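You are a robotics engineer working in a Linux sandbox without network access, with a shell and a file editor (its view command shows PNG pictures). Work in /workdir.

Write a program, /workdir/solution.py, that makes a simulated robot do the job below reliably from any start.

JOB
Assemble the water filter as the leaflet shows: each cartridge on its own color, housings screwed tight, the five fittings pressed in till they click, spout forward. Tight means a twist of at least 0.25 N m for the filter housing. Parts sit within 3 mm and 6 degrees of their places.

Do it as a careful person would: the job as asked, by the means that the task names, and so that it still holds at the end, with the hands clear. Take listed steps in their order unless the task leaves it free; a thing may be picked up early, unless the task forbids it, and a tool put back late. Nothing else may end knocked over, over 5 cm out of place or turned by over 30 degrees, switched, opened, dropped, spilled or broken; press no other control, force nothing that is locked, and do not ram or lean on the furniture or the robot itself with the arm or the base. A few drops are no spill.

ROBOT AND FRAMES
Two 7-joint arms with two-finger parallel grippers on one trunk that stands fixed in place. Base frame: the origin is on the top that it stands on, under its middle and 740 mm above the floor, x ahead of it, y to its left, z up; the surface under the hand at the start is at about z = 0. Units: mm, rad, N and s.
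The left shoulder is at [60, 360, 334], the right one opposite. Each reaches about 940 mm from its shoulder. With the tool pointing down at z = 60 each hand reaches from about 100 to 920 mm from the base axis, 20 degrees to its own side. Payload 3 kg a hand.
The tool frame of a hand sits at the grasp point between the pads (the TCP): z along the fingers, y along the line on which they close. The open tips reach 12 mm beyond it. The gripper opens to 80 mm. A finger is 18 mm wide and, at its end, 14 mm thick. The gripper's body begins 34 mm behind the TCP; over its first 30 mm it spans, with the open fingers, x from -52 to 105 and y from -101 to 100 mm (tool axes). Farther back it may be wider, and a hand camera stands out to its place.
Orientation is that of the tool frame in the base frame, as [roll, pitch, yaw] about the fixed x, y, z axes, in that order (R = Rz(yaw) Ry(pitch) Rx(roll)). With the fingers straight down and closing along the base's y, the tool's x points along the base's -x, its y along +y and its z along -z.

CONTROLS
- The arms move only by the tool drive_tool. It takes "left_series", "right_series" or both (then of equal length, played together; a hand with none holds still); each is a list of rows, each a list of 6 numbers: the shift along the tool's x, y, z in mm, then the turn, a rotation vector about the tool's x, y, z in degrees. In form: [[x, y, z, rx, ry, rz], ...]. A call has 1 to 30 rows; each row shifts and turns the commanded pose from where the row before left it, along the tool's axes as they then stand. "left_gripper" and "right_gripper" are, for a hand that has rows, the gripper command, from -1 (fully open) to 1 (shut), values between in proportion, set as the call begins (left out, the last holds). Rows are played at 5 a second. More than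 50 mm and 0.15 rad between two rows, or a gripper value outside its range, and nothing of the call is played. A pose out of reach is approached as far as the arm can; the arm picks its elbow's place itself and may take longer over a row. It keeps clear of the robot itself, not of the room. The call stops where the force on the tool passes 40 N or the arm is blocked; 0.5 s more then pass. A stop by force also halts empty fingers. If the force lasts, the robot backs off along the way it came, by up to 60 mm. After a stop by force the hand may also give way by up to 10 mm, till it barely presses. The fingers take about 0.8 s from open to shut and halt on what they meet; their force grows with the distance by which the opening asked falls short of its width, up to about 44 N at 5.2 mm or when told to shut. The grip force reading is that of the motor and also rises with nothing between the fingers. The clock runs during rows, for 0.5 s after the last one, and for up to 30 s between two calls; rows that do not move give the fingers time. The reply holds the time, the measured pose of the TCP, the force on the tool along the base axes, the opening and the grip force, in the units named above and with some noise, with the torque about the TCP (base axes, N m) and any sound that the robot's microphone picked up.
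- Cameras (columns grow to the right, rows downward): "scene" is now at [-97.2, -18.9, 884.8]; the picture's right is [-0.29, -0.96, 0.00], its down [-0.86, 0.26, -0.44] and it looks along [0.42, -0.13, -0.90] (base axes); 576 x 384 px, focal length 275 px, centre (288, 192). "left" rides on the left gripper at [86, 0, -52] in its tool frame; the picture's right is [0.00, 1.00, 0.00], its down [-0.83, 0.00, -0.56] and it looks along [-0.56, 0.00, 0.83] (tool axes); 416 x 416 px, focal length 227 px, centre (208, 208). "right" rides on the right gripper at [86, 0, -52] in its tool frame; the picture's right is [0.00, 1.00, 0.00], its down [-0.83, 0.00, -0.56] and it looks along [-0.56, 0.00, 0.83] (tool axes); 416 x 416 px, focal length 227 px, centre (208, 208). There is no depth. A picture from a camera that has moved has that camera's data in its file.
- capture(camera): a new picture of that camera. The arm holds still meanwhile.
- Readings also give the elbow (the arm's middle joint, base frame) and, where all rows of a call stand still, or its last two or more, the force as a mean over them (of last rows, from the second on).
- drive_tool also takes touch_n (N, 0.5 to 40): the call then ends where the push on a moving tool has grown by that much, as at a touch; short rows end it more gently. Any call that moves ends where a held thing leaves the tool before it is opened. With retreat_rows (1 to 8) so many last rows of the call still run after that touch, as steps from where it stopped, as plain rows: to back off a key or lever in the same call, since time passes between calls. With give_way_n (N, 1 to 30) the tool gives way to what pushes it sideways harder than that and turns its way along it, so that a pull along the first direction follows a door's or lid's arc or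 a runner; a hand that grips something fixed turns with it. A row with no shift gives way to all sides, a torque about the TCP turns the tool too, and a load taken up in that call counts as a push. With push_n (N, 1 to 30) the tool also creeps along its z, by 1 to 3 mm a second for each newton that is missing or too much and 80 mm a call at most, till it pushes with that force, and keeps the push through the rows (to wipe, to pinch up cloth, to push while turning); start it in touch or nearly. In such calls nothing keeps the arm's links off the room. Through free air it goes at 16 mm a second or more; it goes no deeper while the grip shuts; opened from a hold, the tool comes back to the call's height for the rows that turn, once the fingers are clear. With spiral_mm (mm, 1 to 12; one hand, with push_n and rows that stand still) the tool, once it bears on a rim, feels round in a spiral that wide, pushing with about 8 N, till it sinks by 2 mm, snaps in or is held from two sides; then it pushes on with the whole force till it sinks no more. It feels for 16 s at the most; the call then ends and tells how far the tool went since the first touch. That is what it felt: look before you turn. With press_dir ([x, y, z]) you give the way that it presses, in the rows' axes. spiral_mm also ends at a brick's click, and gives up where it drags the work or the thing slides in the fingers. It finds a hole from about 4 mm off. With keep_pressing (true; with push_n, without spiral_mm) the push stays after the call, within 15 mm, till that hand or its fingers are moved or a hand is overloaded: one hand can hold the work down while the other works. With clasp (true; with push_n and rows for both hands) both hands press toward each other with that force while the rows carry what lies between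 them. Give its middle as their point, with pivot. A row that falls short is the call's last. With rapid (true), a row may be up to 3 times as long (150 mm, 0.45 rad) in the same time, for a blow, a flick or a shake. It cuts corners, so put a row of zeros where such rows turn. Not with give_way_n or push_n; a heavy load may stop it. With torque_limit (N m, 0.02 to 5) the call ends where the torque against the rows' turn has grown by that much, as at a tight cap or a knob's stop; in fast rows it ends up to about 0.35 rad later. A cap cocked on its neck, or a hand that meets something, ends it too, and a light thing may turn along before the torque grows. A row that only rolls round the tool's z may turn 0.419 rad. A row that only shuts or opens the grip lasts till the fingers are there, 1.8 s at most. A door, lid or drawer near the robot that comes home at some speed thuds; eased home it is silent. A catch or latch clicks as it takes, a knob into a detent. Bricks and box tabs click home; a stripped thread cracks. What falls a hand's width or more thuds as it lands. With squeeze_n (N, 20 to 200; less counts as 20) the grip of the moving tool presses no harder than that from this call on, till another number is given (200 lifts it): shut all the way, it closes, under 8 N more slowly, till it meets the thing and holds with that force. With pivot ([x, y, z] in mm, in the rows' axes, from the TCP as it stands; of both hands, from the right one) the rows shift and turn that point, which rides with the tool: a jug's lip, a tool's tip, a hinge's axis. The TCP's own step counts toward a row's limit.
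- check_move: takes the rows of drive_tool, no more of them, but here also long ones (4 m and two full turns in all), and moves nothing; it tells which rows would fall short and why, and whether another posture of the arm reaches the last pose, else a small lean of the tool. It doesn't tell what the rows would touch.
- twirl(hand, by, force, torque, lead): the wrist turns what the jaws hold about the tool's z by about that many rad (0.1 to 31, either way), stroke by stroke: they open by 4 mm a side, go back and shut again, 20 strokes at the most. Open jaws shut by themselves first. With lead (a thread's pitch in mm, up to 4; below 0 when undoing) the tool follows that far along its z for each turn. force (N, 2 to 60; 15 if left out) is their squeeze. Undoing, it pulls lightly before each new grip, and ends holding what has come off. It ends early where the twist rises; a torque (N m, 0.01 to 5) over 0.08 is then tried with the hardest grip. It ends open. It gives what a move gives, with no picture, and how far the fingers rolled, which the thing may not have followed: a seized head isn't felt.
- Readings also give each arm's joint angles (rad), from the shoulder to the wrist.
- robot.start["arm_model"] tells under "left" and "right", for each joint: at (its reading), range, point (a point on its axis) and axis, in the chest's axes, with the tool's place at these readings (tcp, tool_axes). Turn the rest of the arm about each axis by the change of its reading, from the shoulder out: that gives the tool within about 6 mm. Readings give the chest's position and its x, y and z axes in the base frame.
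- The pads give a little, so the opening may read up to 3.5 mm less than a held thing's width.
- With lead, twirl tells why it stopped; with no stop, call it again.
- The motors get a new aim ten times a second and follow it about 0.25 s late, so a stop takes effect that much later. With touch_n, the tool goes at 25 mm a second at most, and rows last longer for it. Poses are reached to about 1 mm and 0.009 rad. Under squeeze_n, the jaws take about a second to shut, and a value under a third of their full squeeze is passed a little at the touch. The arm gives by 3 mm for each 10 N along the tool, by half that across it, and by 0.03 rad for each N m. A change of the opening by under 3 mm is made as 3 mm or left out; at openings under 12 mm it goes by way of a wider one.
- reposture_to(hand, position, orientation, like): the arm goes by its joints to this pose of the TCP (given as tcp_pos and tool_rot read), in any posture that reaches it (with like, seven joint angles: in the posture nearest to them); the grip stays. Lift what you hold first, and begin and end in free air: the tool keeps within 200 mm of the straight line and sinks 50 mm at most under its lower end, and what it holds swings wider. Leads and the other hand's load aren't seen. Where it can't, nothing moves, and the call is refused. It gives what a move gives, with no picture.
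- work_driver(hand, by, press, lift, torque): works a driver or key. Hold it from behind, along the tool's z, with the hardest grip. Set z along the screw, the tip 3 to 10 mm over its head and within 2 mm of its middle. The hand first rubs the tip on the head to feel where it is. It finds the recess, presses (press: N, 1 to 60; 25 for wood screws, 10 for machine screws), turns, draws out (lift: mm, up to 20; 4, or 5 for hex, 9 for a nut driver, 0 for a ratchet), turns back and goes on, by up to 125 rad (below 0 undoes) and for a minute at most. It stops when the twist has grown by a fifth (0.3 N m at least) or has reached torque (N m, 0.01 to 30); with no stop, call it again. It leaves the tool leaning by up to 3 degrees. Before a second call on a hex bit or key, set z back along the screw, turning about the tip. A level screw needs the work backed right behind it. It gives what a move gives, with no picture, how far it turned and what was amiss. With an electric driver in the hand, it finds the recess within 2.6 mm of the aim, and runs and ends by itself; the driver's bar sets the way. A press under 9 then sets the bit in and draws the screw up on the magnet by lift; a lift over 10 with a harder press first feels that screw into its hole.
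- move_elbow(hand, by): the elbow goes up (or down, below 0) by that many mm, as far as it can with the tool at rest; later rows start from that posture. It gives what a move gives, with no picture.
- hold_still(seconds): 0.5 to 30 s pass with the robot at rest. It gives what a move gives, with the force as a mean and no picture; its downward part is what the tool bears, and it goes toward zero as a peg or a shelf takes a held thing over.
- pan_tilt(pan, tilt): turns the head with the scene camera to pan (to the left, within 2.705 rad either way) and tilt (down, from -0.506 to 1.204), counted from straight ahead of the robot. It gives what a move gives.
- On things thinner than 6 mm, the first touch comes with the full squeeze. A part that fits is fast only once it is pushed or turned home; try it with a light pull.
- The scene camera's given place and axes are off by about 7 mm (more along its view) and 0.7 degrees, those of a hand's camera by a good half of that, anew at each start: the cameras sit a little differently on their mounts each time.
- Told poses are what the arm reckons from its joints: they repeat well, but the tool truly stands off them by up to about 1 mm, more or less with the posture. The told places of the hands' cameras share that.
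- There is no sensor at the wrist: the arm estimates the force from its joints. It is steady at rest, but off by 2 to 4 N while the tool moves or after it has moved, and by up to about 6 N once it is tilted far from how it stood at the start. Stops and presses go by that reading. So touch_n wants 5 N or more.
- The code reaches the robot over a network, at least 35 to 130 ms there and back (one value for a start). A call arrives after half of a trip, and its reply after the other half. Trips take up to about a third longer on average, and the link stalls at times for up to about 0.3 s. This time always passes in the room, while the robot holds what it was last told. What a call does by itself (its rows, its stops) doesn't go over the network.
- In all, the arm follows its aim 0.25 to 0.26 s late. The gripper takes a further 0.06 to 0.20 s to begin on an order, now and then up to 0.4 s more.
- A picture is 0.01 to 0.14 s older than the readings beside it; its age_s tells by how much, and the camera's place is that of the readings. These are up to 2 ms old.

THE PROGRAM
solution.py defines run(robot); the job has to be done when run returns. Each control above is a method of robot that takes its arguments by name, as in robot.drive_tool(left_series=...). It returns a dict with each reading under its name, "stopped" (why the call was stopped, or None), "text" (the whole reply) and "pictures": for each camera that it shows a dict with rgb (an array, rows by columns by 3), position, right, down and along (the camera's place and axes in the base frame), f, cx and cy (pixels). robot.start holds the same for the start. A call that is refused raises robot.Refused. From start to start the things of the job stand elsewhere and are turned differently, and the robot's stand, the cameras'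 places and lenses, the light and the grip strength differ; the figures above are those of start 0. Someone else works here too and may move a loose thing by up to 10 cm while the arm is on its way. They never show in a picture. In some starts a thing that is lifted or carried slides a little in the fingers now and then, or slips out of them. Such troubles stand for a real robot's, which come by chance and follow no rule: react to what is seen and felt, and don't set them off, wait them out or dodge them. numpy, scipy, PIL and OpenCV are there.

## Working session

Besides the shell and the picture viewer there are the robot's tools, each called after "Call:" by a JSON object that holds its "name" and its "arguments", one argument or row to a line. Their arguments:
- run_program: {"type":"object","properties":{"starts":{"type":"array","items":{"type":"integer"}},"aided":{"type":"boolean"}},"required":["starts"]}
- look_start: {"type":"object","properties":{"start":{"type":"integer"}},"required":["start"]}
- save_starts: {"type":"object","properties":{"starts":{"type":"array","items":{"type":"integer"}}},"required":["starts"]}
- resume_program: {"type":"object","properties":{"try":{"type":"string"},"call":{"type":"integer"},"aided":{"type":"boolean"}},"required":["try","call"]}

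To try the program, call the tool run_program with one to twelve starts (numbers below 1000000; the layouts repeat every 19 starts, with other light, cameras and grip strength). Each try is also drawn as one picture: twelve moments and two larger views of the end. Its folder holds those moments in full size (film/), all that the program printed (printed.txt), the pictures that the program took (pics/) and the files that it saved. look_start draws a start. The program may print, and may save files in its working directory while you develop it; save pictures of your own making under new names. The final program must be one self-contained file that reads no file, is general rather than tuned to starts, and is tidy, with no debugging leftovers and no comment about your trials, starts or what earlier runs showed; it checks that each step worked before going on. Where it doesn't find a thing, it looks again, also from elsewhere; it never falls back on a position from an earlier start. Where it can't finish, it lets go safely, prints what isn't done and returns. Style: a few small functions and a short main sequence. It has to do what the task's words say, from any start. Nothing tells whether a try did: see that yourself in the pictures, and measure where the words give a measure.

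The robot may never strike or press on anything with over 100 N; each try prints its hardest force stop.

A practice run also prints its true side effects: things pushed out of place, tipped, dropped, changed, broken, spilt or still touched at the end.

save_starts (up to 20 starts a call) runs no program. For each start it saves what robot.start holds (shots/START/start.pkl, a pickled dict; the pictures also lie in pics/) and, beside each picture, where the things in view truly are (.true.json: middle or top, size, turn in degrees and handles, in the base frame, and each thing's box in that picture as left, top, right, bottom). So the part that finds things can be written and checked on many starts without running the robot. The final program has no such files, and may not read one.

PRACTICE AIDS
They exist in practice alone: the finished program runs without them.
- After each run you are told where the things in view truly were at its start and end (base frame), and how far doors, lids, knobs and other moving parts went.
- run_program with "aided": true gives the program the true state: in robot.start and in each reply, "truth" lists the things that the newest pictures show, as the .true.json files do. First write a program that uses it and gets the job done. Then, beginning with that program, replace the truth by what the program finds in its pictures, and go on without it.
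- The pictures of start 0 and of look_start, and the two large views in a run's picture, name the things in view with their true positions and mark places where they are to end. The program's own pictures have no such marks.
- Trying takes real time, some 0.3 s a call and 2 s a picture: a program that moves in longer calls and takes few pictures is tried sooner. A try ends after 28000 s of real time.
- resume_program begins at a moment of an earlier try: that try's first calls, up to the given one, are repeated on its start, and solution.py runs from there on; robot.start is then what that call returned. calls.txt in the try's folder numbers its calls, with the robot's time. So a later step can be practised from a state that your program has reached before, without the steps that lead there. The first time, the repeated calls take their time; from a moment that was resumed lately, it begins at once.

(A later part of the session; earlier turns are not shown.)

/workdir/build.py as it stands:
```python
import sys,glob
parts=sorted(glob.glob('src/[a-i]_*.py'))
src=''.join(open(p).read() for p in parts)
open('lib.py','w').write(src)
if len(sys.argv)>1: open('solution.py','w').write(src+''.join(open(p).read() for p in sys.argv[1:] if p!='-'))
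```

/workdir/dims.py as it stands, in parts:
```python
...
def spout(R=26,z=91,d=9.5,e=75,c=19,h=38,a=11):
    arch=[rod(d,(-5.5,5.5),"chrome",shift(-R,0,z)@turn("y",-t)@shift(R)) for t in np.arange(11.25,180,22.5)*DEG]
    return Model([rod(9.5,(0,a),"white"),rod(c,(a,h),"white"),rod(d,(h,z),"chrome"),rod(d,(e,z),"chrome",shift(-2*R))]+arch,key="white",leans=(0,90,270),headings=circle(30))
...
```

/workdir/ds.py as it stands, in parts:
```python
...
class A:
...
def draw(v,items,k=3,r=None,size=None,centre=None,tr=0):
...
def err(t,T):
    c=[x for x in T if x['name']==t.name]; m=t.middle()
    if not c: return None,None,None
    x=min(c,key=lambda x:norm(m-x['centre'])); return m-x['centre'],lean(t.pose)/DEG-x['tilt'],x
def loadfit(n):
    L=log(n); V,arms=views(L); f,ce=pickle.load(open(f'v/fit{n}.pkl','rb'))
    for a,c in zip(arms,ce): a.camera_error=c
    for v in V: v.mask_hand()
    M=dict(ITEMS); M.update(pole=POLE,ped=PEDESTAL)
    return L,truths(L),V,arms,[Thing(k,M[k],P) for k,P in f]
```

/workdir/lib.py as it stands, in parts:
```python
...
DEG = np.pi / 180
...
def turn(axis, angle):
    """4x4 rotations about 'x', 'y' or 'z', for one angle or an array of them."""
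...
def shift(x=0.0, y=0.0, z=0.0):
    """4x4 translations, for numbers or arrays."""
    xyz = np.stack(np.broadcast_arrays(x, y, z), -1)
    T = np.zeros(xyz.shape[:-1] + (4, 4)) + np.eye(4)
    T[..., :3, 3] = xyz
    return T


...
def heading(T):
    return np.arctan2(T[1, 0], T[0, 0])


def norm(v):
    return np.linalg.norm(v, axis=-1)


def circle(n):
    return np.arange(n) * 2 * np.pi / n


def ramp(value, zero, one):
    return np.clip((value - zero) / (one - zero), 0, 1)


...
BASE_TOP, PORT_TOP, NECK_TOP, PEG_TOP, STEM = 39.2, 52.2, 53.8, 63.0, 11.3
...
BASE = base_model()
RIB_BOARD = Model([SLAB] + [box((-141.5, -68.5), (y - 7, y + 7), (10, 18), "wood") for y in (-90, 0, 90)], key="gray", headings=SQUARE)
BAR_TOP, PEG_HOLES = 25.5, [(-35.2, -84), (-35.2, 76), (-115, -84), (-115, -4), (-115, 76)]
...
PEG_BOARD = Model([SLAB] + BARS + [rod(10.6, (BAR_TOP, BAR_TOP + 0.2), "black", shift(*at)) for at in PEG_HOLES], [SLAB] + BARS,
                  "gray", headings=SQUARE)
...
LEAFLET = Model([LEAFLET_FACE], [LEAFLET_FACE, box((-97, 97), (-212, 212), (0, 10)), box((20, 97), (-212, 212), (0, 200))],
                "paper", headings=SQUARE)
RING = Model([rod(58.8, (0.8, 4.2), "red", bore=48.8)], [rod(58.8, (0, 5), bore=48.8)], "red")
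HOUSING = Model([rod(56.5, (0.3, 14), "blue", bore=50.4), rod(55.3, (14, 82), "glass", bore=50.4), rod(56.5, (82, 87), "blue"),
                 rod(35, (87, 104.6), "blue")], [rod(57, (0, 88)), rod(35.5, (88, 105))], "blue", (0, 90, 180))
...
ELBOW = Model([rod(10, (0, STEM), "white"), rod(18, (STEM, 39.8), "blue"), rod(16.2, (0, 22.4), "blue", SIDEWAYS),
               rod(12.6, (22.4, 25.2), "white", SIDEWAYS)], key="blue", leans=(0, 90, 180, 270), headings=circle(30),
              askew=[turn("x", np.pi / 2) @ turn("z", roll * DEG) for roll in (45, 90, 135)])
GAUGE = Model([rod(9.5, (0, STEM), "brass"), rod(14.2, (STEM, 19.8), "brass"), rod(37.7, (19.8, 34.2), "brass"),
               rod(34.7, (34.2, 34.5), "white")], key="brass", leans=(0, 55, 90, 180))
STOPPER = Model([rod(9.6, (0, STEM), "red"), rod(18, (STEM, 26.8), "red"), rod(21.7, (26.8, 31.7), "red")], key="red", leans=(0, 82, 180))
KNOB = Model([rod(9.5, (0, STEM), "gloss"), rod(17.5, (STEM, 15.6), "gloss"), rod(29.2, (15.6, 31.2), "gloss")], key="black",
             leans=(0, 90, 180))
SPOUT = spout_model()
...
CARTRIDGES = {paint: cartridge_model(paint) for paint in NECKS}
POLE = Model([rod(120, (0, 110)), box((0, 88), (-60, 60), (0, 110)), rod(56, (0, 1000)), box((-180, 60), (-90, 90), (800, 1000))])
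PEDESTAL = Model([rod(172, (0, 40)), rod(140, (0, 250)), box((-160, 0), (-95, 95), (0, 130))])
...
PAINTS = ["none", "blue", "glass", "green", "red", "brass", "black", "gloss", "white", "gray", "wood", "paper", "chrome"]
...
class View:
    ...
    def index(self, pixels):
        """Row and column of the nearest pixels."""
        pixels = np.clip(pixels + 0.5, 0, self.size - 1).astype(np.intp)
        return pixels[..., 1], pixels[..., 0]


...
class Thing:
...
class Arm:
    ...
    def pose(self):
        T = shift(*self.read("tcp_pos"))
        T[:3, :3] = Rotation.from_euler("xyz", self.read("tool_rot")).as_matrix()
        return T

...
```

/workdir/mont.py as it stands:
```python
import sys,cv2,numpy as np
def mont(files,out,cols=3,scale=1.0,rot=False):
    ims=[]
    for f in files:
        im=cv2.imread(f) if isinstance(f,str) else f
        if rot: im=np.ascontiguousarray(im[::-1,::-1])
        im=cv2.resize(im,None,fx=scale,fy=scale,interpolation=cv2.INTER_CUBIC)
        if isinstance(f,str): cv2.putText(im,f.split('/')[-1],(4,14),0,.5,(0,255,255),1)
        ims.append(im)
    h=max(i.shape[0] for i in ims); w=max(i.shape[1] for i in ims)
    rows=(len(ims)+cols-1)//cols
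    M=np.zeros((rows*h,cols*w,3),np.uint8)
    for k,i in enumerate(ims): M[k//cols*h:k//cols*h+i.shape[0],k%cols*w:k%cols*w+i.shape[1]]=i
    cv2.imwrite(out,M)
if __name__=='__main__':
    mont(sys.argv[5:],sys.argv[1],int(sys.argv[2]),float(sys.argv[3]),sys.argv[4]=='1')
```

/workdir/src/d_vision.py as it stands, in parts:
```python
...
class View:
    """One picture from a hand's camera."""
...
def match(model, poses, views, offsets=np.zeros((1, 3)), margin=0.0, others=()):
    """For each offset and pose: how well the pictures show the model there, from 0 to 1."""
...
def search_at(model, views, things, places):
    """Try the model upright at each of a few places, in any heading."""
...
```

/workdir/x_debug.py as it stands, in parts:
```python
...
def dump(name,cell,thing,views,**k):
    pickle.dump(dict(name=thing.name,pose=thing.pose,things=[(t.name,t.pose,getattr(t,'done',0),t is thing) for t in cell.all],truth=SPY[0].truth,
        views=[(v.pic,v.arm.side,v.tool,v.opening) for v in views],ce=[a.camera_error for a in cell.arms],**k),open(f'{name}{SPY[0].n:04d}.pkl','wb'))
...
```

View /workdir/v/m.jpg

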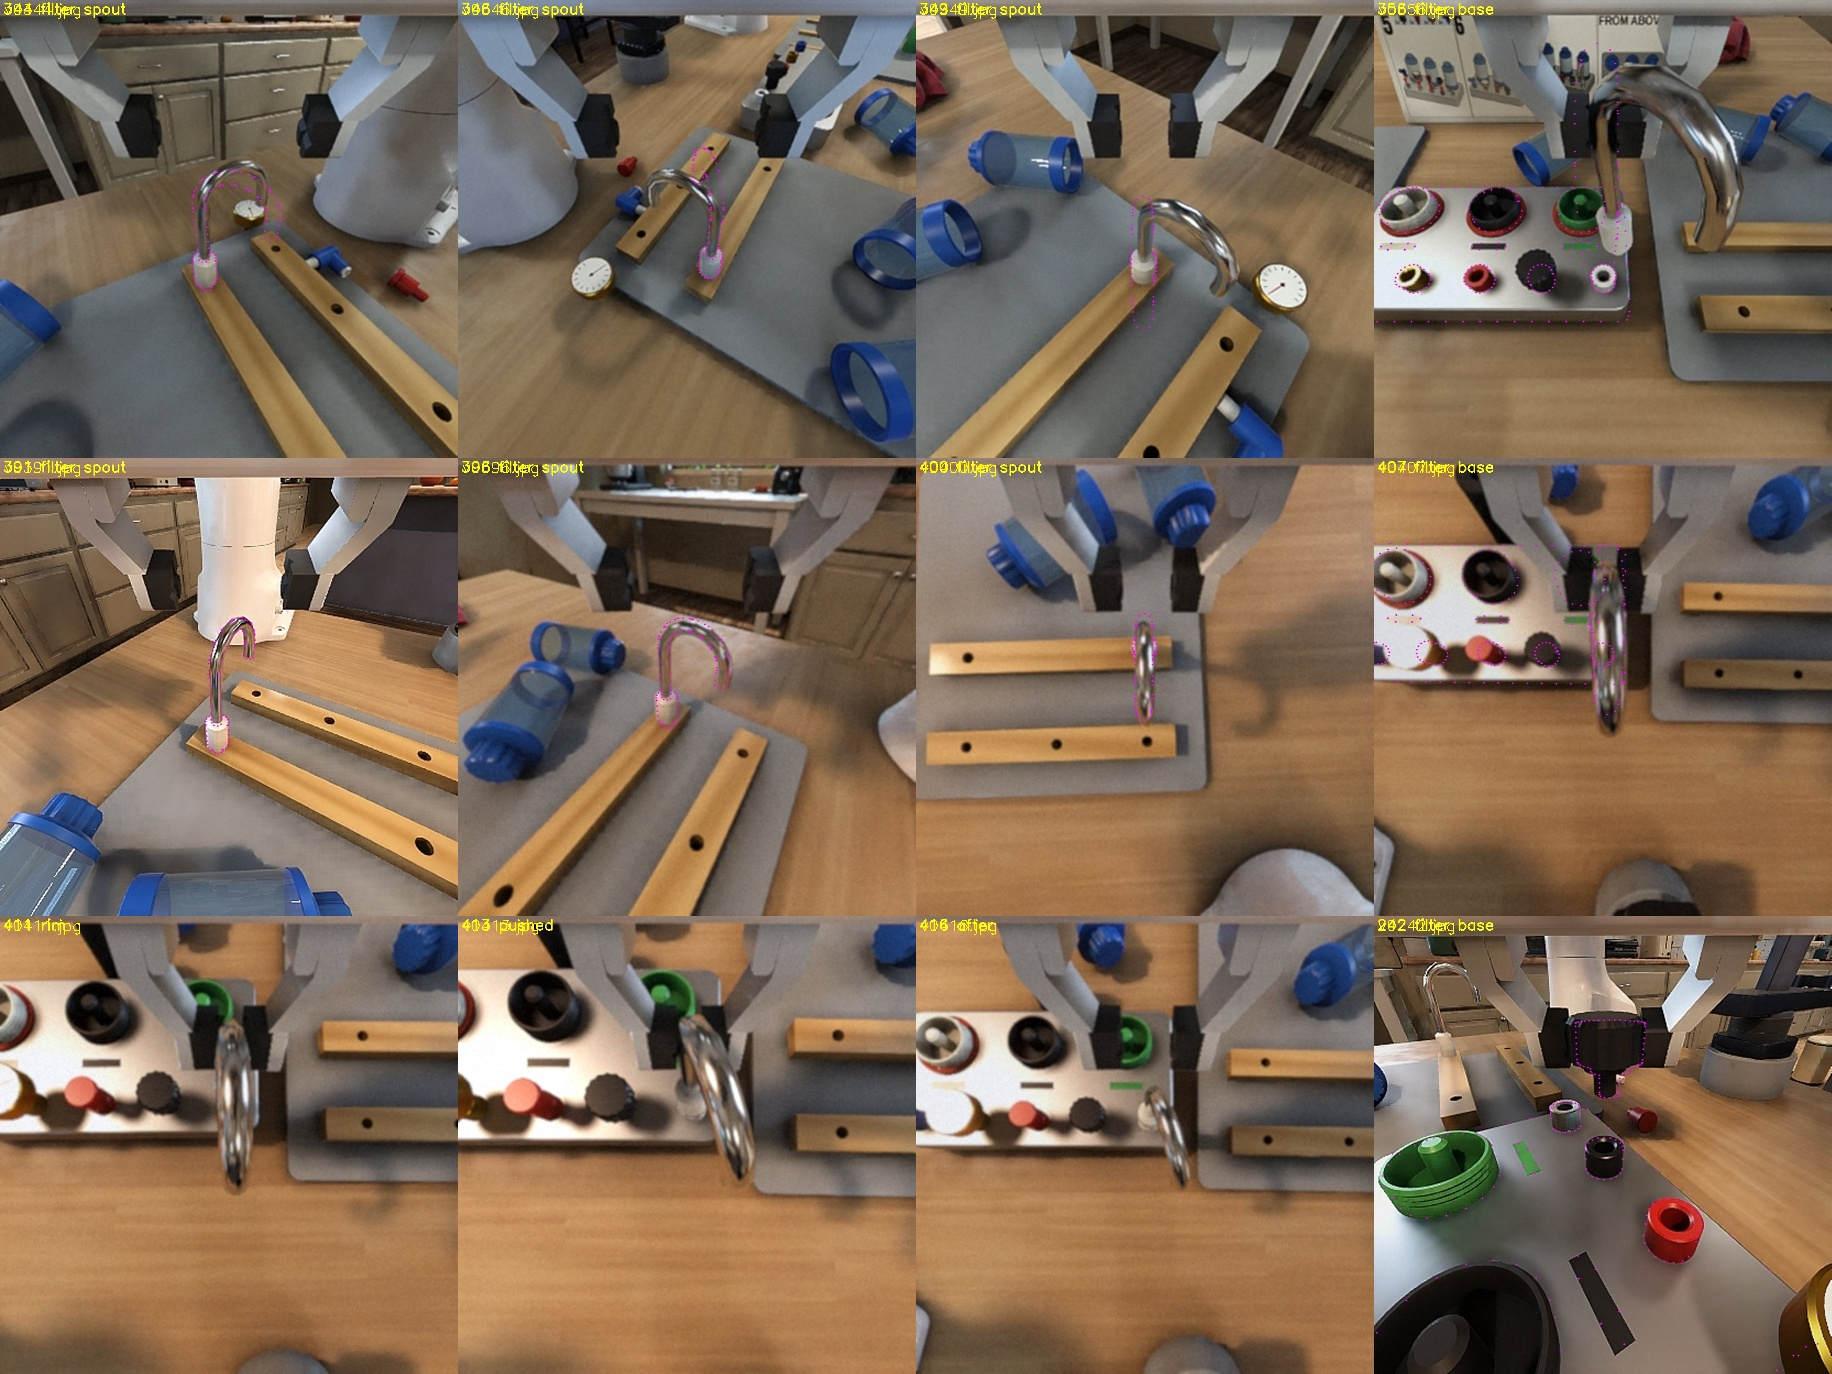

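```bash
cd /workdir; cat ds.py; cat tc.py
```

```text
import pickle,glob,numpy as np,cv2
from mont import mont
def run_dir(n): return [d for d in sorted(glob.glob(f'runs/00[89]_start{n}')+glob.glob(f'runs/010_start{n}'))][-1]
def log(n): return pickle.load(open(run_dir(n)+'/log.pkl','rb'))
def truths(L):
    out=[]
    for e in L:
        for t in e['truth'] or []:
            if 'size' in t and not any(o['name']==t['name'] and np.linalg.norm(np.array(o['centre'])-t['centre'])<8 for o in out): out.append(t)
    return out
def pr(p,X):
    d=(np.asarray(X,float)-p['position'])@np.c_[p['right'],p['down'],p['along']]; return d[...,:2]/d[...,2:]*p['f']+[p['cx']-.5,p['cy']-.5]
def crop(im,uv,r,size,flip=True):
    M=np.array([[size/2/r,0,size/2-uv[0]*size/2/r],[0,size/2/r,size/2-uv[1]*size/2/r]])
    o=cv2.warpAffine(im,M,(size,size),flags=cv2.INTER_CUBIC); return np.ascontiguousarray(o[::-1,::-1] if flip else o)
import lib
from lib import *
np.set_printoptions(precision=2,suppress=True,linewidth=200)
class A:
    def __init__(s,side): s.side=side; s.camera_error=np.zeros(6)
    def read(s,k): return s.op
def views(L):
    arms={k:A(k) for k in('left','right')}; V=[]
    for e in L:
        if e['cam']=='scene': continue
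        a=arms[e['cam']]; a.pose=e['pose'][a.side]; a.op=e['op'][a.side]; v=View(e['pic'],a); v.tag=e['tag']; v.rgb=e['pic']['rgb']; v.truth=e.get('truth'); V.append(v)
    return V,list(arms.values())
def draw(v,items,k=3,r=None,size=None,centre=None,tr=0):
    im=cv2.resize(v.rgb[...,::-1],None,fx=k,fy=k,interpolation=cv2.INTER_CUBIC)
    for m,T in items:
        l=outline(m,T[None],v); uv=v.project(apply(inv(v.camera)@T,l.points[0]))[l.weight[0]>0]
        for p in (uv+.5)*k-.5: cv2.circle(im,tuple(int(x) for x in np.clip(p,-9999,9999)*8),8,(255,0,255),-1,cv2.LINE_AA,3)
        if tr:
            for p in (trace(m,T,v,tr,())[2]+.5)*k-.5: cv2.circle(im,tuple(int(x) for x in p*8),6,(0,255,255),-1,cv2.LINE_AA,3)
    if r:
        c=apply(inv(v.camera),np.array([centre],float)); return crop(im,(v.project(c)[0]+.5)*k,r*k*v.f/c[0,2],size)
    return np.ascontiguousarray(im[::-1,::-1])

ITEMS=[('filter base',BASE),('gray peg board',PEG_BOARD),('gray rib board',RIB_BOARD),('water filter leaflet',LEAFLET)]+[('filter housing',HOUSING)]*3+[('mineral cartridge',CARTRIDGES['green']),('carbon cartridge',CARTRIDGES['black']),('sediment cartridge',CARTRIDGES['white'])]+[('seal ring',RING)]*3+[('pressure gauge',GAUGE),('flush stopper',STOPPER),('inlet elbow',ELBOW),('tap knob',KNOB),('filter spout',SPOUT)]
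def err(t,T):
    c=[x for x in T if x['name']==t.name]; m=t.middle()
    if not c: return None,None,None
    x=min(c,key=lambda x:norm(m-x['centre'])); return m-x['centre'],lean(t.pose)/DEG-x['tilt'],x
def loadfit(n):
    L=log(n); V,arms=views(L); f,ce=pickle.load(open(f'v/fit{n}.pkl','rb'))
    for a,c in zip(arms,ce): a.camera_error=c
    for v in V: v.mask_hand()
    M=dict(ITEMS); M.update(pole=POLE,ped=PEDESTAL)
    return L,truths(L),V,arms,[Thing(k,M[k],P) for k,P in f]
"close view search test"
from ds import *
import time,sys
for n in map(int,sys.argv[2:]):
    L,T,V,arms,things=loadfit(n); t0=time.time(); out=''
    for t in things[7:]:
        if not any(k in t.name for k in sys.argv[1].split(',')): continue
        x=err(t,T)[2]; c=np.array(x['centre'])
        C=[v for v in V if v.tag==t.name and norm(v.project(apply(inv(v.camera),c[None]))[0]-208)<15]
        if t.model is KNOB: C+=sorted(showing([v for v in V if v not in C and v.tag not in ('survey',)],c),key=lambda v:norm(v.camera[:3,3]-c))[:1]
        if not C or t.model in(SPOUT,): continue
        t1=time.time(); sc,P=search_near(t.model,C,[o for o in things if o is not t],c+(5,-4,0),polish(t.model,t.pose,C,[o for o in things if o is not t],4))
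        if P is None: out+=f' {t.name} NONE'; continue
        t.pose=P; d,dl,x=err(t,T); bad=norm(d)>3.5 or abs(dl)>3
        out+=f" {t.name.split()[-1][:3]}{sc*100:.0f}"+(f"!{d.round()}{dl:.0f}" if bad else '')+(f'[{time.time()-t1:.0f}s]' if time.time()-t1>3 else '')
    print(n,'%.0fs'%(time.time()-t0),out,flush=True)
    pickle.dump(([(t.name,t.pose) for t in things],[a.camera_error for a in arms]),open(f'v/fit{n}.pkl','wb'))
```

```bash
cd /workdir; cat > ld.py <<'E'
"load dumps of the harness"
from ds import *
import fake
NAMES={'seal ring':RING,'filter housing':HOUSING,'sediment cartridge':CARTRIDGES['white'],'carbon cartridge':CARTRIDGES['black'],'mineral cartridge':CARTRIDGES['green'],'inlet elbow':ELBOW,'pressure gauge':GAUGE,'flush stopper':STOPPER,'tap knob':KNOB,'filter spout':SPOUT,'filter base':BASE,'peg board':PEG_BOARD,'rib board':RIB_BOARD,'leaflet':LEAFLET,'pole':POLE,'pedestal':PEDESTAL}
def mkviews(d):
    arms={k:A(k) for k in('left','right')}; V=[]
    for a,c in zip(arms.values(),d['ce']): a.camera_error=c
    for pic,side,tool,op in d['views']:
        a=arms[side]; a.pose=tool; a.op=op; v=View(pic,a); v.rgb=pic['rgb']; V.append(v)
    return V
def load(f):
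    d=pickle.load(open(f,'rb')); V=mkviews(d)
    others=[Thing(n,NAMES[n],P) for n,P,_,me in d['things'] if P is not None and not me and n in NAMES]
    return d,V,others
E
cat > t.py <<'E'
from ld import *
import sys
def scan(V,P,others,margin):
    a=circle(36); poses=np.array([shift(*P[:3,3])@turn('z',x) for x in a]); return a,match(SPOUT,poses,V,margin=margin)[0]
d,V,o=load('runs/011_start13/b0346.pkl'); print([t for t in d['truth'] if 'spout' in t['name']])
print(heading(d['pose'])/DEG,heading(d['result'])/DEG,d['result'][:3,3])
for m in (0,1.5,2.5): a,s=scan(V,d['result'],o,m); print((s*100).round().astype(int))
for n in range(19):
    L,T,V,arms,things=loadfit(n); t=[t for t in things if t.model is SPOUT][0]; x=err(t,T)[2]
    C=[v for v in V if v.tag==t.name]
    hole=things[1].pose@shift(*PEG_HOLES[0],BAR_TOP-STEM)
    print(n,x['centre'],x['tilt'],x.get('yaw',x.get('turn')),hole[:3,3].round(),len(C),end=' ')
    for W in (C,[v for v in V if v.tag=='survey']):
        s,P=search_at(SPOUT,W,[u for u in things if u is not t],[hole]); print('| %.2f %.0f'%(s,heading(P)/DEG),end=' ')
    print()
E
python3 build.py; OMP_NUM_THREADS=1 python3 t.py
```

```text
[{'name': 'filter spout', 'centre': [294.0, -340.0, 74.0], 'size': [19.0, 66.0, 122.0], 'yaw': -90.0, 'tilt': 2, 'foot_top_z': [12.0, 136.0]}]
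0.3577035179974442 -47.3417396092384 [ 318.94 -340.67   15.91]
[34 33 32 32 31 31 32 31 29 27 27 29 27 27 27 26 26 25 25 25 25 26 27 28 29 30 28 30 29 33 32 32 31 31 31 32]
[34 36 36 36 31 32 32 33 31 30 28 32 29 30 29 28 26 27 28 26 27 28 27 29 33 31 31 34 31 33 33 32 31 31 35 34]
[38 39 40 39 37 38 35 36 34 33 33 34 33 34 32 31 30 31 30 30 30 32 30 33 37 36 34 37 36 39 37 37 35 36 39 37]
0 [244.0, -540.0, 74.0] 2 -90.0 [ 25. 276.  14.] 2 | 0.09 -80 | 0.00 0 
1 [294.0, -240.0, 74.0] 2 -90.0 [ 25. 276.  14.] 2 | 0.00 0 | 0.00 0 
2 [300.0, -250.0, 74.0] 2 -90.0 [ 25. 276.  14.] 2 | 0.00 0 | 0.00 0 
3 [294.0, -240.0, 74.0] 2 -90.0 [ 25. 276.  14.] 2 | 0.00 0 | 0.00 0 
4 [294.0, -340.0, 74.0] 2 -90.0 [ 25. 276.  14.] 2 | 0.00 0 | 0.00 0 
5 [296.0, -242.0, 74.0] 2 -87.0 [ 25. 276.  14.] 2 | 0.00 0 | 0.00 0 
6 [294.0, -240.0, 74.0] 2 -90.0 [ 25. 276.  14.] 2 | 0.00 0 | 0.00 0 
7 [294.0, -240.0, 74.0] 2 -90.0 [ 25. 276.  14.] 2 | 0.00 0 | 0.00 0 
8 [297.0, -236.0, 74.0] 2 -91.0 [ 25. 276.  14.] 2 | 0.00 0 | 0.00 0 
9 [294.0, -240.0, 74.0] 2 -90.0 [ 25. 276.  14.] 2 | 0.00 0 | 0.00 0 
10 [294.0, -240.0, 74.0] 2 -90.0 [ 25. 276.  14.] 2 | 0.00 0 | 0.00 0 
11 [299.0, -422.0, 74.0] 2 -90.0 [ 25. 276.  14.] 2 | 0.00 0 | 0.00 0 
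12 [297.0, -243.0, 74.0] 2 -88.0 [ 25. 276.  14.] 2 | 0.00 0 | 0.00 0 
13 [294.0, -340.0, 74.0] 2 -90.0 [ 25. 276.  14.] 2 | 0.00 0 | 0.00 0 
14 [294.0, -330.0, 74.0] 2 -88.0 [ 25. 276.  14.] 2 | 0.00 0 | 0.00 0 
15 [294.0, -490.0, 74.0] 2 -90.0 [ 25. 276.  14.] 2 | 0.00 0 | 0.00 0 
16 [294.0, -540.0, 74.0] 2 -90.0 [ 25. 276.  14.] 2 | 0.00 0 | 0.00 0 
17 [294.0, -540.0, 74.0] 2 -90.0 [ 25. 276.  14.] 2 | 0.14 108 | 0.00 0 
18 [294.0, -340.0, 74.0] 2 -90.0 [ 25. 276.  14.] 2 | 0.00 0 | 0.00 0 
```

```bash
cd /workdir; cat > t.py <<'E'
from ld import *
import sys
S=[]
d,V,o=load('runs/011_start13/b0346.pkl'); S.append((V,shift(*d['result'][:3,3]),0))
d,V,o=load('runs/011_start8/b0396.pkl'); S.append((V,shift(*d['result'][:3,3]),0))
for n in range(19):
    L,T,V,arms,things=loadfit(n); t=[t for t in things if t.model is SPOUT][0]; x=err(t,T)[2]
    C=[v for v in V if v.tag==t.name]
    hole=[u for u in things if u.model is PEG_BOARD][0].pose@shift(*PEG_HOLES[0],BAR_TOP-STEM)
    s,P=search_at(SPOUT,C,[u for u in things if u is not t],[hole]); P=shift(*P[:3,3])
    print(n,P[:3,3]-hole[:3,3],end=' ')
    S.append((C,P,x['yaw']+90))
pickle.dump(S,open('v/spout.pkl','wb'))
ims=[]
for C,P,y in S[2:14]:
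    for v in C[:1]:
        c=P[:3,3]+(-20,0,70); a=draw(v,[(SPOUT,P@turn('z',y*DEG))],r=80,size=300,centre=c); 
        ims.append(a)
mont(ims,'v/m.jpg',6)
E
OMP_NUM_THREADS=1 python3 t.py
```

```text
0 [-0.99 -2.14  1.68] 1 [-0.44  1.45 -0.64] 2 [-0.57 -2.   -0.19] 3 [-1.23  1.14 -1.81] 4 [-1.28  0.48 -0.32] 5 [-1.54 -0.49 -0.03] 6 [-0.08  0.71  1.08] 7 [-1.31  0.48 -0.84] 8 [-0.91 -0.78 -1.15] 9 [-2.89  0.15 -2.52] 10 [-0.63  0.81 -5.75] 11 [-2.17 -0.35 -0.22] 12 [-0.24  0.52 -1.64] 13 [ 0.16 -1.34 -3.25] 14 [-2.39 -2.97 -4.63] 15 [-0.79  2.31 -2.99] 16 [-1.51 -0.1  -0.31] 17 [-0.37 -2.45  2.62] 18 [-0.12  2.25 -1.16] 
```

View /workdir/v/m.jpg

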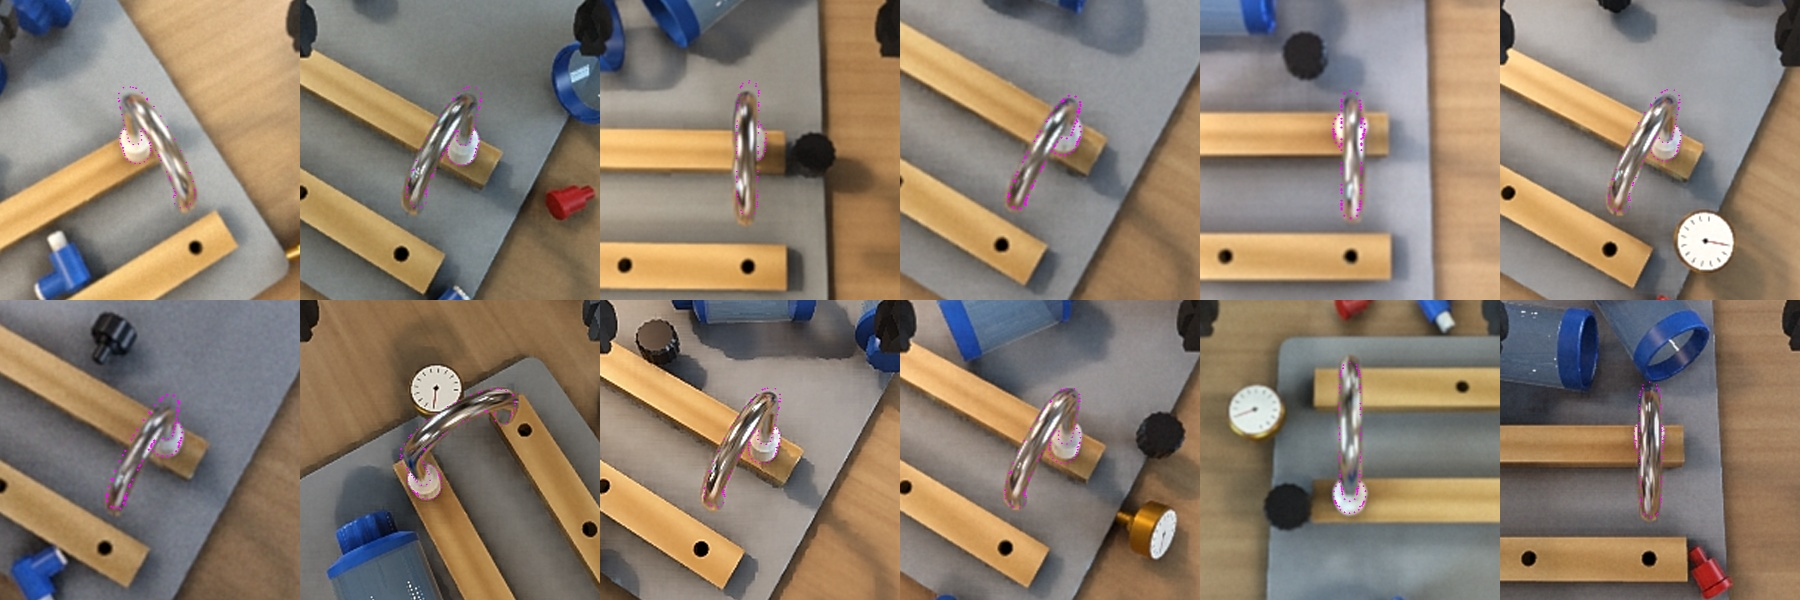

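```bash
cd /workdir; cat > t.py <<'E'
from ld import *
import sys
S=pickle.load(open('v/spout.pkl','rb'))
ci=PAINTS.index('chrome')
def variants(v):
    g=np.log(v.image.sum(-1)); e=v.edges
    lap=np.abs(cv2.GaussianBlur(g,(0,0),.7)-cv2.GaussianBlur(g,(0,0),2.2))
    yield 'const',np.full_like(g,.7)
    yield 'e5',cv2.blur(e,(5,5))
    yield 'e5sq',cv2.blur(e,(5,5))**2
    yield 'lap',ramp(cv2.GaussianBlur(lap,(0,0),1.5),.01,.07)
    gr=norm(cv2.morphologyEx(v.image,cv2.MORPH_GRADIENT,np.ones((3,3))))/norm(v.image)
    yield 'gr',ramp(cv2.GaussianBlur(gr,(0,0),1.5),.08,.35)
    yield 'med',ramp(cv2.medianBlur(np.float32(gr),5),.08,.3)
import lib
def ev2(view, line, inner, outer):
    a, b = view.image[inner], view.image[outer]
    contrast = ((a - b) ** 2).sum(-1) / ((a + b) ** 2).sum(-1)
    behind = np.where(line.outside > 0, 0.5 + 0.5 * view.maps[(line.outside,) + outer], 1)
    ch=line.inside==ci
    return view.maps[(line.inside,) + inner] * behind * (1 - np.where(ch,K,0.5) * view.maps[(line.inside,) + outer]) * np.where(ch&NC,1,contrast / (contrast + 0.004))
lib.evidence=ev2
a=circle(48)
for K,NC in ((.5,False),(.9,True)):
  for k in range(6):
    out=[];
    for C,P,y in S:
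        for v in C: name,m=list(variants(v))[k]; v.maps[ci]=m
        s=match(SPOUT,np.array([P@turn('z',x) for x in a]),C,margin=2.5)[0]
        d=np.abs((a-y*DEG+np.pi)%(2*np.pi)-np.pi); out.append(s[d<.15].max()-s[d>.4].max())
    print(K,name,(np.array(out)*100).round().astype(int))
E
OMP_NUM_THREADS=1 python3 t.py
```

```text
0.5 const [-2  6  1  8  1  4  5  2  0  3  6  1  1  1  1  6  5  5  4  0  6]
0.5 e5 [ 2 10  8 18  8 16 15 11  8 13 19  8 16 13  9 16 14 16 12  7 16]
0.5 e5sq [ 2 13  7 20 11 20 17 11  9 17 21  9 19 15 13 18 16 16 12  7 18]
0.5 lap [ 1  7  6 21 12 11 13 10  8 11 15  6 16  9 10 11 12 12 10  6 12]
0.5 gr [ 2 13  5 22 11 16 15 11  8 14 19 10 19 13 12 17 13 14 13  5 19]
0.5 med [ 2 14  8 22 10 18 18 11  8 13 20 12 17 15 14 20 14 15 13  6 22]
0.9 const [-3  0 -1  1 -3 -1  1 -3 -1 -1 -1 -1 -2 -3 -2 -1  0 -1 -1 -1  1]
0.9 e5 [ 4  8 13 19 11 14 20 19 10 10 18 13 21 12 10 21 13 18 14 10 19]
0.9 e5sq [ 5 13 13 22 14 24 24 19 14 16 23 19 26 17 17 27 19 21 16  9 23]
0.9 lap [ 6  2 11 15 15  9 17 15  7  6  9  8 23  7 11 11  8 11 10  6 11]
0.9 gr [ 7 11 13 24 15 17 22 20 13 12 19 18 28 13 15 23 13 18 17  8 24]
0.9 med [ 7 13 13 26 13 20 25 20 13 11 21 20 26 17 18 28 15 19 19  8 29]
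```

```bash
cd /workdir; grep -h -i -B2 -A3 'twirl' runs/00[5-7]*/printed.txt | cut -c1-420 | head -30; grep -h -i 'push' runs/00[5-7]*/printed.txt | cut -c1-300 | head; python3 -c "
import pickle;d=pickle.load(open('shots/0/start.pkl','rb'));print(list(d))"
```

```text
   TRUE filter housing [399.0, -328.0, 39.0] 171.0 90 [57.0, 57.0, 105.0]
   TRUE filter housing [432.0, -417.0, 39.0] 120.0 90 [57.0, 57.0, 105.0]
84 twirl t 164.1 right [336.3, 36.1, 153.3] F [-0.4, 1.4, -1.5] T [-0.21, -0.09, 0.05] op 52.3 0.0 q [-0.787, -0.611, 1.778, 2.393, 0.887, 0.827, -0.215] ['fingers rolled: 12.008', 'strokes: 5'] real 53.9
   TRUE seal ring [255.0, 354.0, 21.0] -91.0 0 [59.0, 58.0, 5.0]
   TRUE seal ring [253.0, 264.0, 21.0] -91.0 0 [59.0, 58.0, 5.0]
   TRUE seal ring [251.0, 174.0, 21.0] -100.0 0 [59.0, 58.0, 5.0]
--
   TRUE filter housing [432.0, -417.0, 39.0] 120.0 90 [57.0, 57.0, 105.0]
   TRUE filter base [305.0, -50.0, 32.0] -90.0 0 [260.0, 136.0, 63.0]
86 twirl t 177.5 right [336.6, 35.9, 152.8] F [-0.5, 0.1, -1.4] T [0.0, -0.18, 0.01] op 52.3 0.1 q [-0.761, -0.707, 1.744, 2.382, 0.979, 0.894, 0.291] ['fingers rolled: 0.367', 'strokes: 2', 'stopped: the twist at the wrist rose to the torque asked for'] real 12.9
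   TRUE seal ring [255.0, 354.0, 21.0] -91.0 0 [59.0, 58.0, 5.0]
   TRUE seal ring [253.0, 264.0, 21.0] -91.0 0 [59.0, 58.0, 5.0]
   TRUE seal ring [251.0, 174.0, 21.0] -100.0 0 [59.0, 58.0, 5.0]
--
   TRUE filter housing [432.0, -417.0, 39.0] 120.0 90 [57.0, 57.0, 105.0]
   TRUE filter base [305.0, -50.0, 32.0] -90.0 0 [260.0, 136.0, 63.0]
88 twirl t 190.3 right [337.3, 35.9, 152.6] F [-1.4, -0.2, -0.6] T [-0.02, -0.24, 0.03] op 52.3 0.1 q [-0.766, -0.703, 1.747, 2.381, 0.974, 0.892, 0.304] ['fingers rolled: 0.017', 'strokes: 2', 'stopped: the twist at the wrist rose to the torque asked for'] real 12.0
   TRUE seal ring [255.0, 354.0, 21.0] -91.0 0 [59.0, 58.0, 5.0]
   TRUE seal ring [253.0, 264.0, 21.0] -91.0 0 [59.0, 58.0, 5.0]
   TRUE seal ring [251.0, 174.0, 21.0] -100.0 0 [59.0, 58.0, 5.0]
['stopped', 'text', 'time', 'left_tcp_pos', 'left_tool_rot', 'left_ft_force', 'left_wrist_torque', 'left_opening', 'left_grasp_force', 'left_joint angles', 'left_elbow', 'right_tcp_pos', 'right_tool_rot', 'right_ft_force', 'right_wrist_torque', 'right_opening', 'right_grasp_force', 'right_joint angles', 'right_elbow', 'chest position', 'chest axes', 'head pan, tilt', 'pictures', 'arm_model']
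```

```bash
cd /workdir; f=$(grep -l twirl runs/00[5-7]*/printed.txt | tail -1); echo $f; grep -v TRUE $f | grep drive | cut -c1-130,195-420 | tail -32 | cut -c1-260; cat e3.py | tail -30
```

```text
runs/005_start11/printed.txt
15 drive_tool t 20.9 left [296.9, -6.7, 51.2] F [-0.7, 0.2, 3.9] T [0.01, 0.12, -0.03] op 0.0 31.5 q [-1.227, -0.473, 2.375, 2.517on the tool changed by as much as was asked; the commanded pose now lies on the row's line, as far along as the tool got"] real 1.
16 drive_tool t 22.3 left [296.7, -7.0, 54.1] F [0.0, 0.9, 1.1] T [0.11, -0.05, -0.14] op 0.0 32.2 q [-1.216, -0.464, 2.363, 2.52,
19 drive_tool t 26.1 left [261.9, -53.8, 65.2] F [-1.2, 0.4, 2.6] T [-0.13, -0.14, -0.03] op 1.9 0.0 q [-1.1, -0.478, 2.335, 2.459 on the tool passed its limit at 44 N (the readings are from after the stop); the commanded pose is now the measured one'] real 1.
20 drive_tool t 27.5 left [261.8, -53.6, 68.2] F [-0.8, 0.8, 0.2] T [-0.02, -0.11, -0.21] op 0.0 0.0 q [-1.089, -0.471, 2.323, 2.4
23 drive_tool t 31.0 left [337.1, -50.0, 75.1] F [-0.2, 2.0, 3.7] T [-0.27, 0.08, -0.05] op 0.0 0.1 q [-1.25, -0.532, 2.309, 2.353on the tool changed by as much as was asked; the commanded pose now lies on the row's line, as far along as the tool got"] real 0.
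24 drive_tool t 32.4 left [336.9, -50.0, 78.0] F [-0.8, 2.1, 1.7] T [-0.17, -0.1, -0.13] op 0.0 0.0 q [-1.241, -0.527, 2.299, 2.35
27 drive_tool t 36.0 left [314.6, -50.0, 67.1] F [-1.0, 3.5, 6.7] T [-0.21, -0.04, -0.04] op 0.0 0.0 q [-1.206, -0.531, 2.321, 2.3ce on the tool changed by as much as was asked; the commanded pose now lies on the row's line, as far along as the tool got"] real
28 drive_tool t 37.4 left [314.7, -50.0, 69.4] F [-0.1, 1.8, 0.9] T [-0.2, 0.02, 0.0] op 0.0 0.1 q [-1.197, -0.525, 2.311, 2.388, 
31 drive_tool t 43.5 left [205.5, -49.9, 12.1] F [-2.4, 1.4, 2.9] T [0.02, -0.3, 0.07] op 0.0 0.1 q [-1.115, -0.576, 2.525, 2.464,on the tool passed its limit at 56 N (the readings are from after the stop); the commanded pose is now the measured one'] real 2.4
32 drive_tool t 44.9 left [205.5, -50.1, 14.6] F [-3.2, -0.7, 1.3] T [-0.01, -0.23, 0.06] op 0.0 0.0 q [-1.107, -0.569, 2.517, 2.4
38 drive_tool t 51.8 left [250.3, 173.3, 25.1] F [0.1, 0.5, 0.5] T [-0.04, -0.08, 0.07] op 64.1 0.1 q [-0.902, -0.545, 2.142, 2.87
39 drive_tool t 53.8 left [250.3, 173.3, 25.1] F [0.1, 0.3, 0.8] T [-0.03, -0.07, 0.08] op 56.4 1.6 q [-0.902, -0.545, 2.142, 2.87
41 drive_tool t 55.3 left [250.4, 173.5, 95.2] F [-1.2, 0.7, -0.5] T [-0.16, -0.14, -0.13] op 56.4 0.7 q [-0.216, -0.49, 1.384, 3.
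45 drive_tool t 59.2 left [336.9, 36.1, 51.0] F [-1.9, 2.5, 2.8] T [-0.19, -0.04, -0.19] op 55.9 0.0 q [-1.084, -0.635, 2.135, 2.5ce on the tool changed by as much as was asked; the commanded pose now lies on the row's line, as far along as the tool got"] real
47 drive_tool t 60.9 left [336.9, 35.9, 51.0] F [-1.2, 2.6, 1.6] T [-0.19, -0.12, -0.18] op 70.1 0.1 q [-1.084, -0.635, 2.135, 2.5
54 drive_tool t 68.7 left [396.7, 235.5, 74.4] F [-1.3, 0.8, 2.1] T [-0.11, 0.03, 0.14] op 37.9 40.9 q [-1.534, -0.269, 2.08, 2.78
59 drive_tool t 74.0 left [337.7, 35.2, 125.2] F [-2.0, 2.7, 2.3] T [-0.19, -0.12, 0.02] op 37.9 41.0 q [-0.794, -0.469, 1.772, 2.rce on the tool changed by as much as was asked; the commanded pose now lies on the row's line, as far along as the tool got"] rea
61 drive_tool t 76.9 left [336.0, 35.7, 103.6] F [-9.8, 7.5, 21.9] T [-0.46, 0.02, -0.02] op 37.9 41.0 q [-0.906, -0.489, 1.908, 2
63 drive_tool t 79.0 left [335.9, 35.7, 103.6] F [-0.7, 3.2, 2.3] T [-0.43, -0.08, 0.02] op 60.0 0.0 q [-0.904, -0.489, 1.906, 2.5
77 drive_tool t 100.3 right [376.7, -245.4, 112.4] F [-0.4, 0.0, -2.2] T [0.03, -0.1, 0.11] op 34.3 41.0 q [-0.946, -0.988, 1.59, 
82 drive_tool t 108.5 right [335.4, 36.1, 158.1] F [-4.7, 0.0, 0.0] T [-0.01, -0.14, 0.25] op 34.1 41.5 q [-0.714, -0.908, 1.665,  force on the tool changed by as much as was asked; the commanded pose now lies on the row's line, as far along as the tool got"] 
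90 drive_tool t 192.2 right [337.3, 35.9, 152.6] F [-1.4, -0.4, -0.5] T [0.01, -0.22, 0.02] op 70.3 0.0 q [-0.766, -0.703, 1.749, 
        b.move(L,p+[0,0,25],T); b.cap(L,'ring')
        b.move(L,p+[0,0,5]);b.move(L,p-[0,0,3],touch_n=5,step=1,show=True); b.cap(L,'ring'); b.tell('ring')
        b.grip(L,12); b.rel(L,[0,0,40]); b.cap(L,'ring'); b.tell('ring')
    b.move(L,[400,500,330],Rdown(0),grip=80)
    b.move(R,[400,-100,300],Rdown(0))
    b.look(R,B+[0,0,40],230,0,0,'base'); b.look(R,B+[0,0,40],230,70,-20,'base')
    b.move(R,[280,18,200],Rdown(0))
    for yaw,tilt in((0,-22),(60,0)): b.look(R,[178,18,10],120 if tilt else 150,yaw,tilt,'stopper',-2)
    b.move(R,[260,-60,200],Rdown(60))
    for yaw,tilt in((90,-22),(60,0)): b.look(R,[135,-92,10],120 if tilt else 150,yaw,tilt,'elbow',-2)
    b.move(R,[300,-100,230],Rdown(0))
    for name,top,y,w in (('knob',[352,-130,42],-56,45),('gauge',[197,-166,45],52,55)):
        top=np.array(top,float)
        b.move(R,top+[0,0,180],Rdown(0),grip=w); b.move(R,top+[0,0,30]); b.cap(R,name)
        b.move(R,top+[0,0,-4]); b.grip(R,0); b.rel(R,[0,0,180]); b.cap(R,name)
        P=B+[-44,y,0]
        b.move(R,P+[0,0,200]);b.move(R,P+[0,0,100]); b.cap(R,name)
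        b.move(L,[400,450,200],Rdown(-90,-40)) if name=='knob' else None
        b.cap(L,name)
        b.move(R,P+[0,0,88]); b.move(R,P+[0,0,55],touch_n=5,step=1.5,show=True); b.cap(R,name); b.tell(name)
        for f in (10,20,28):
            b.move(R,still=10,push_n=f,show=True)
        b.cap(R,name); b.tell(name)
        b.move(R,b.pose(R)[0]+[0,0,3],show=True,still=3)
        b.grip(R,w); b.rel(R,[0,0,40]); b.cap(R,name); b.tell(name);b.rel(R,[0,0,100])
    b.move(R,[400,-100,250],Rdown(0))
    b.move(R,[300,-100,180],Rdown(-90,20)); b.cap(R,'spout')
    b.move(R,[300,-240,180],Rdown(-90,0),grip=80); b.cap(R,'spout')
    b.move(R,[300,-240,180],Rdown(0,0)); b.cap(R,'spout')
    b.save()
```

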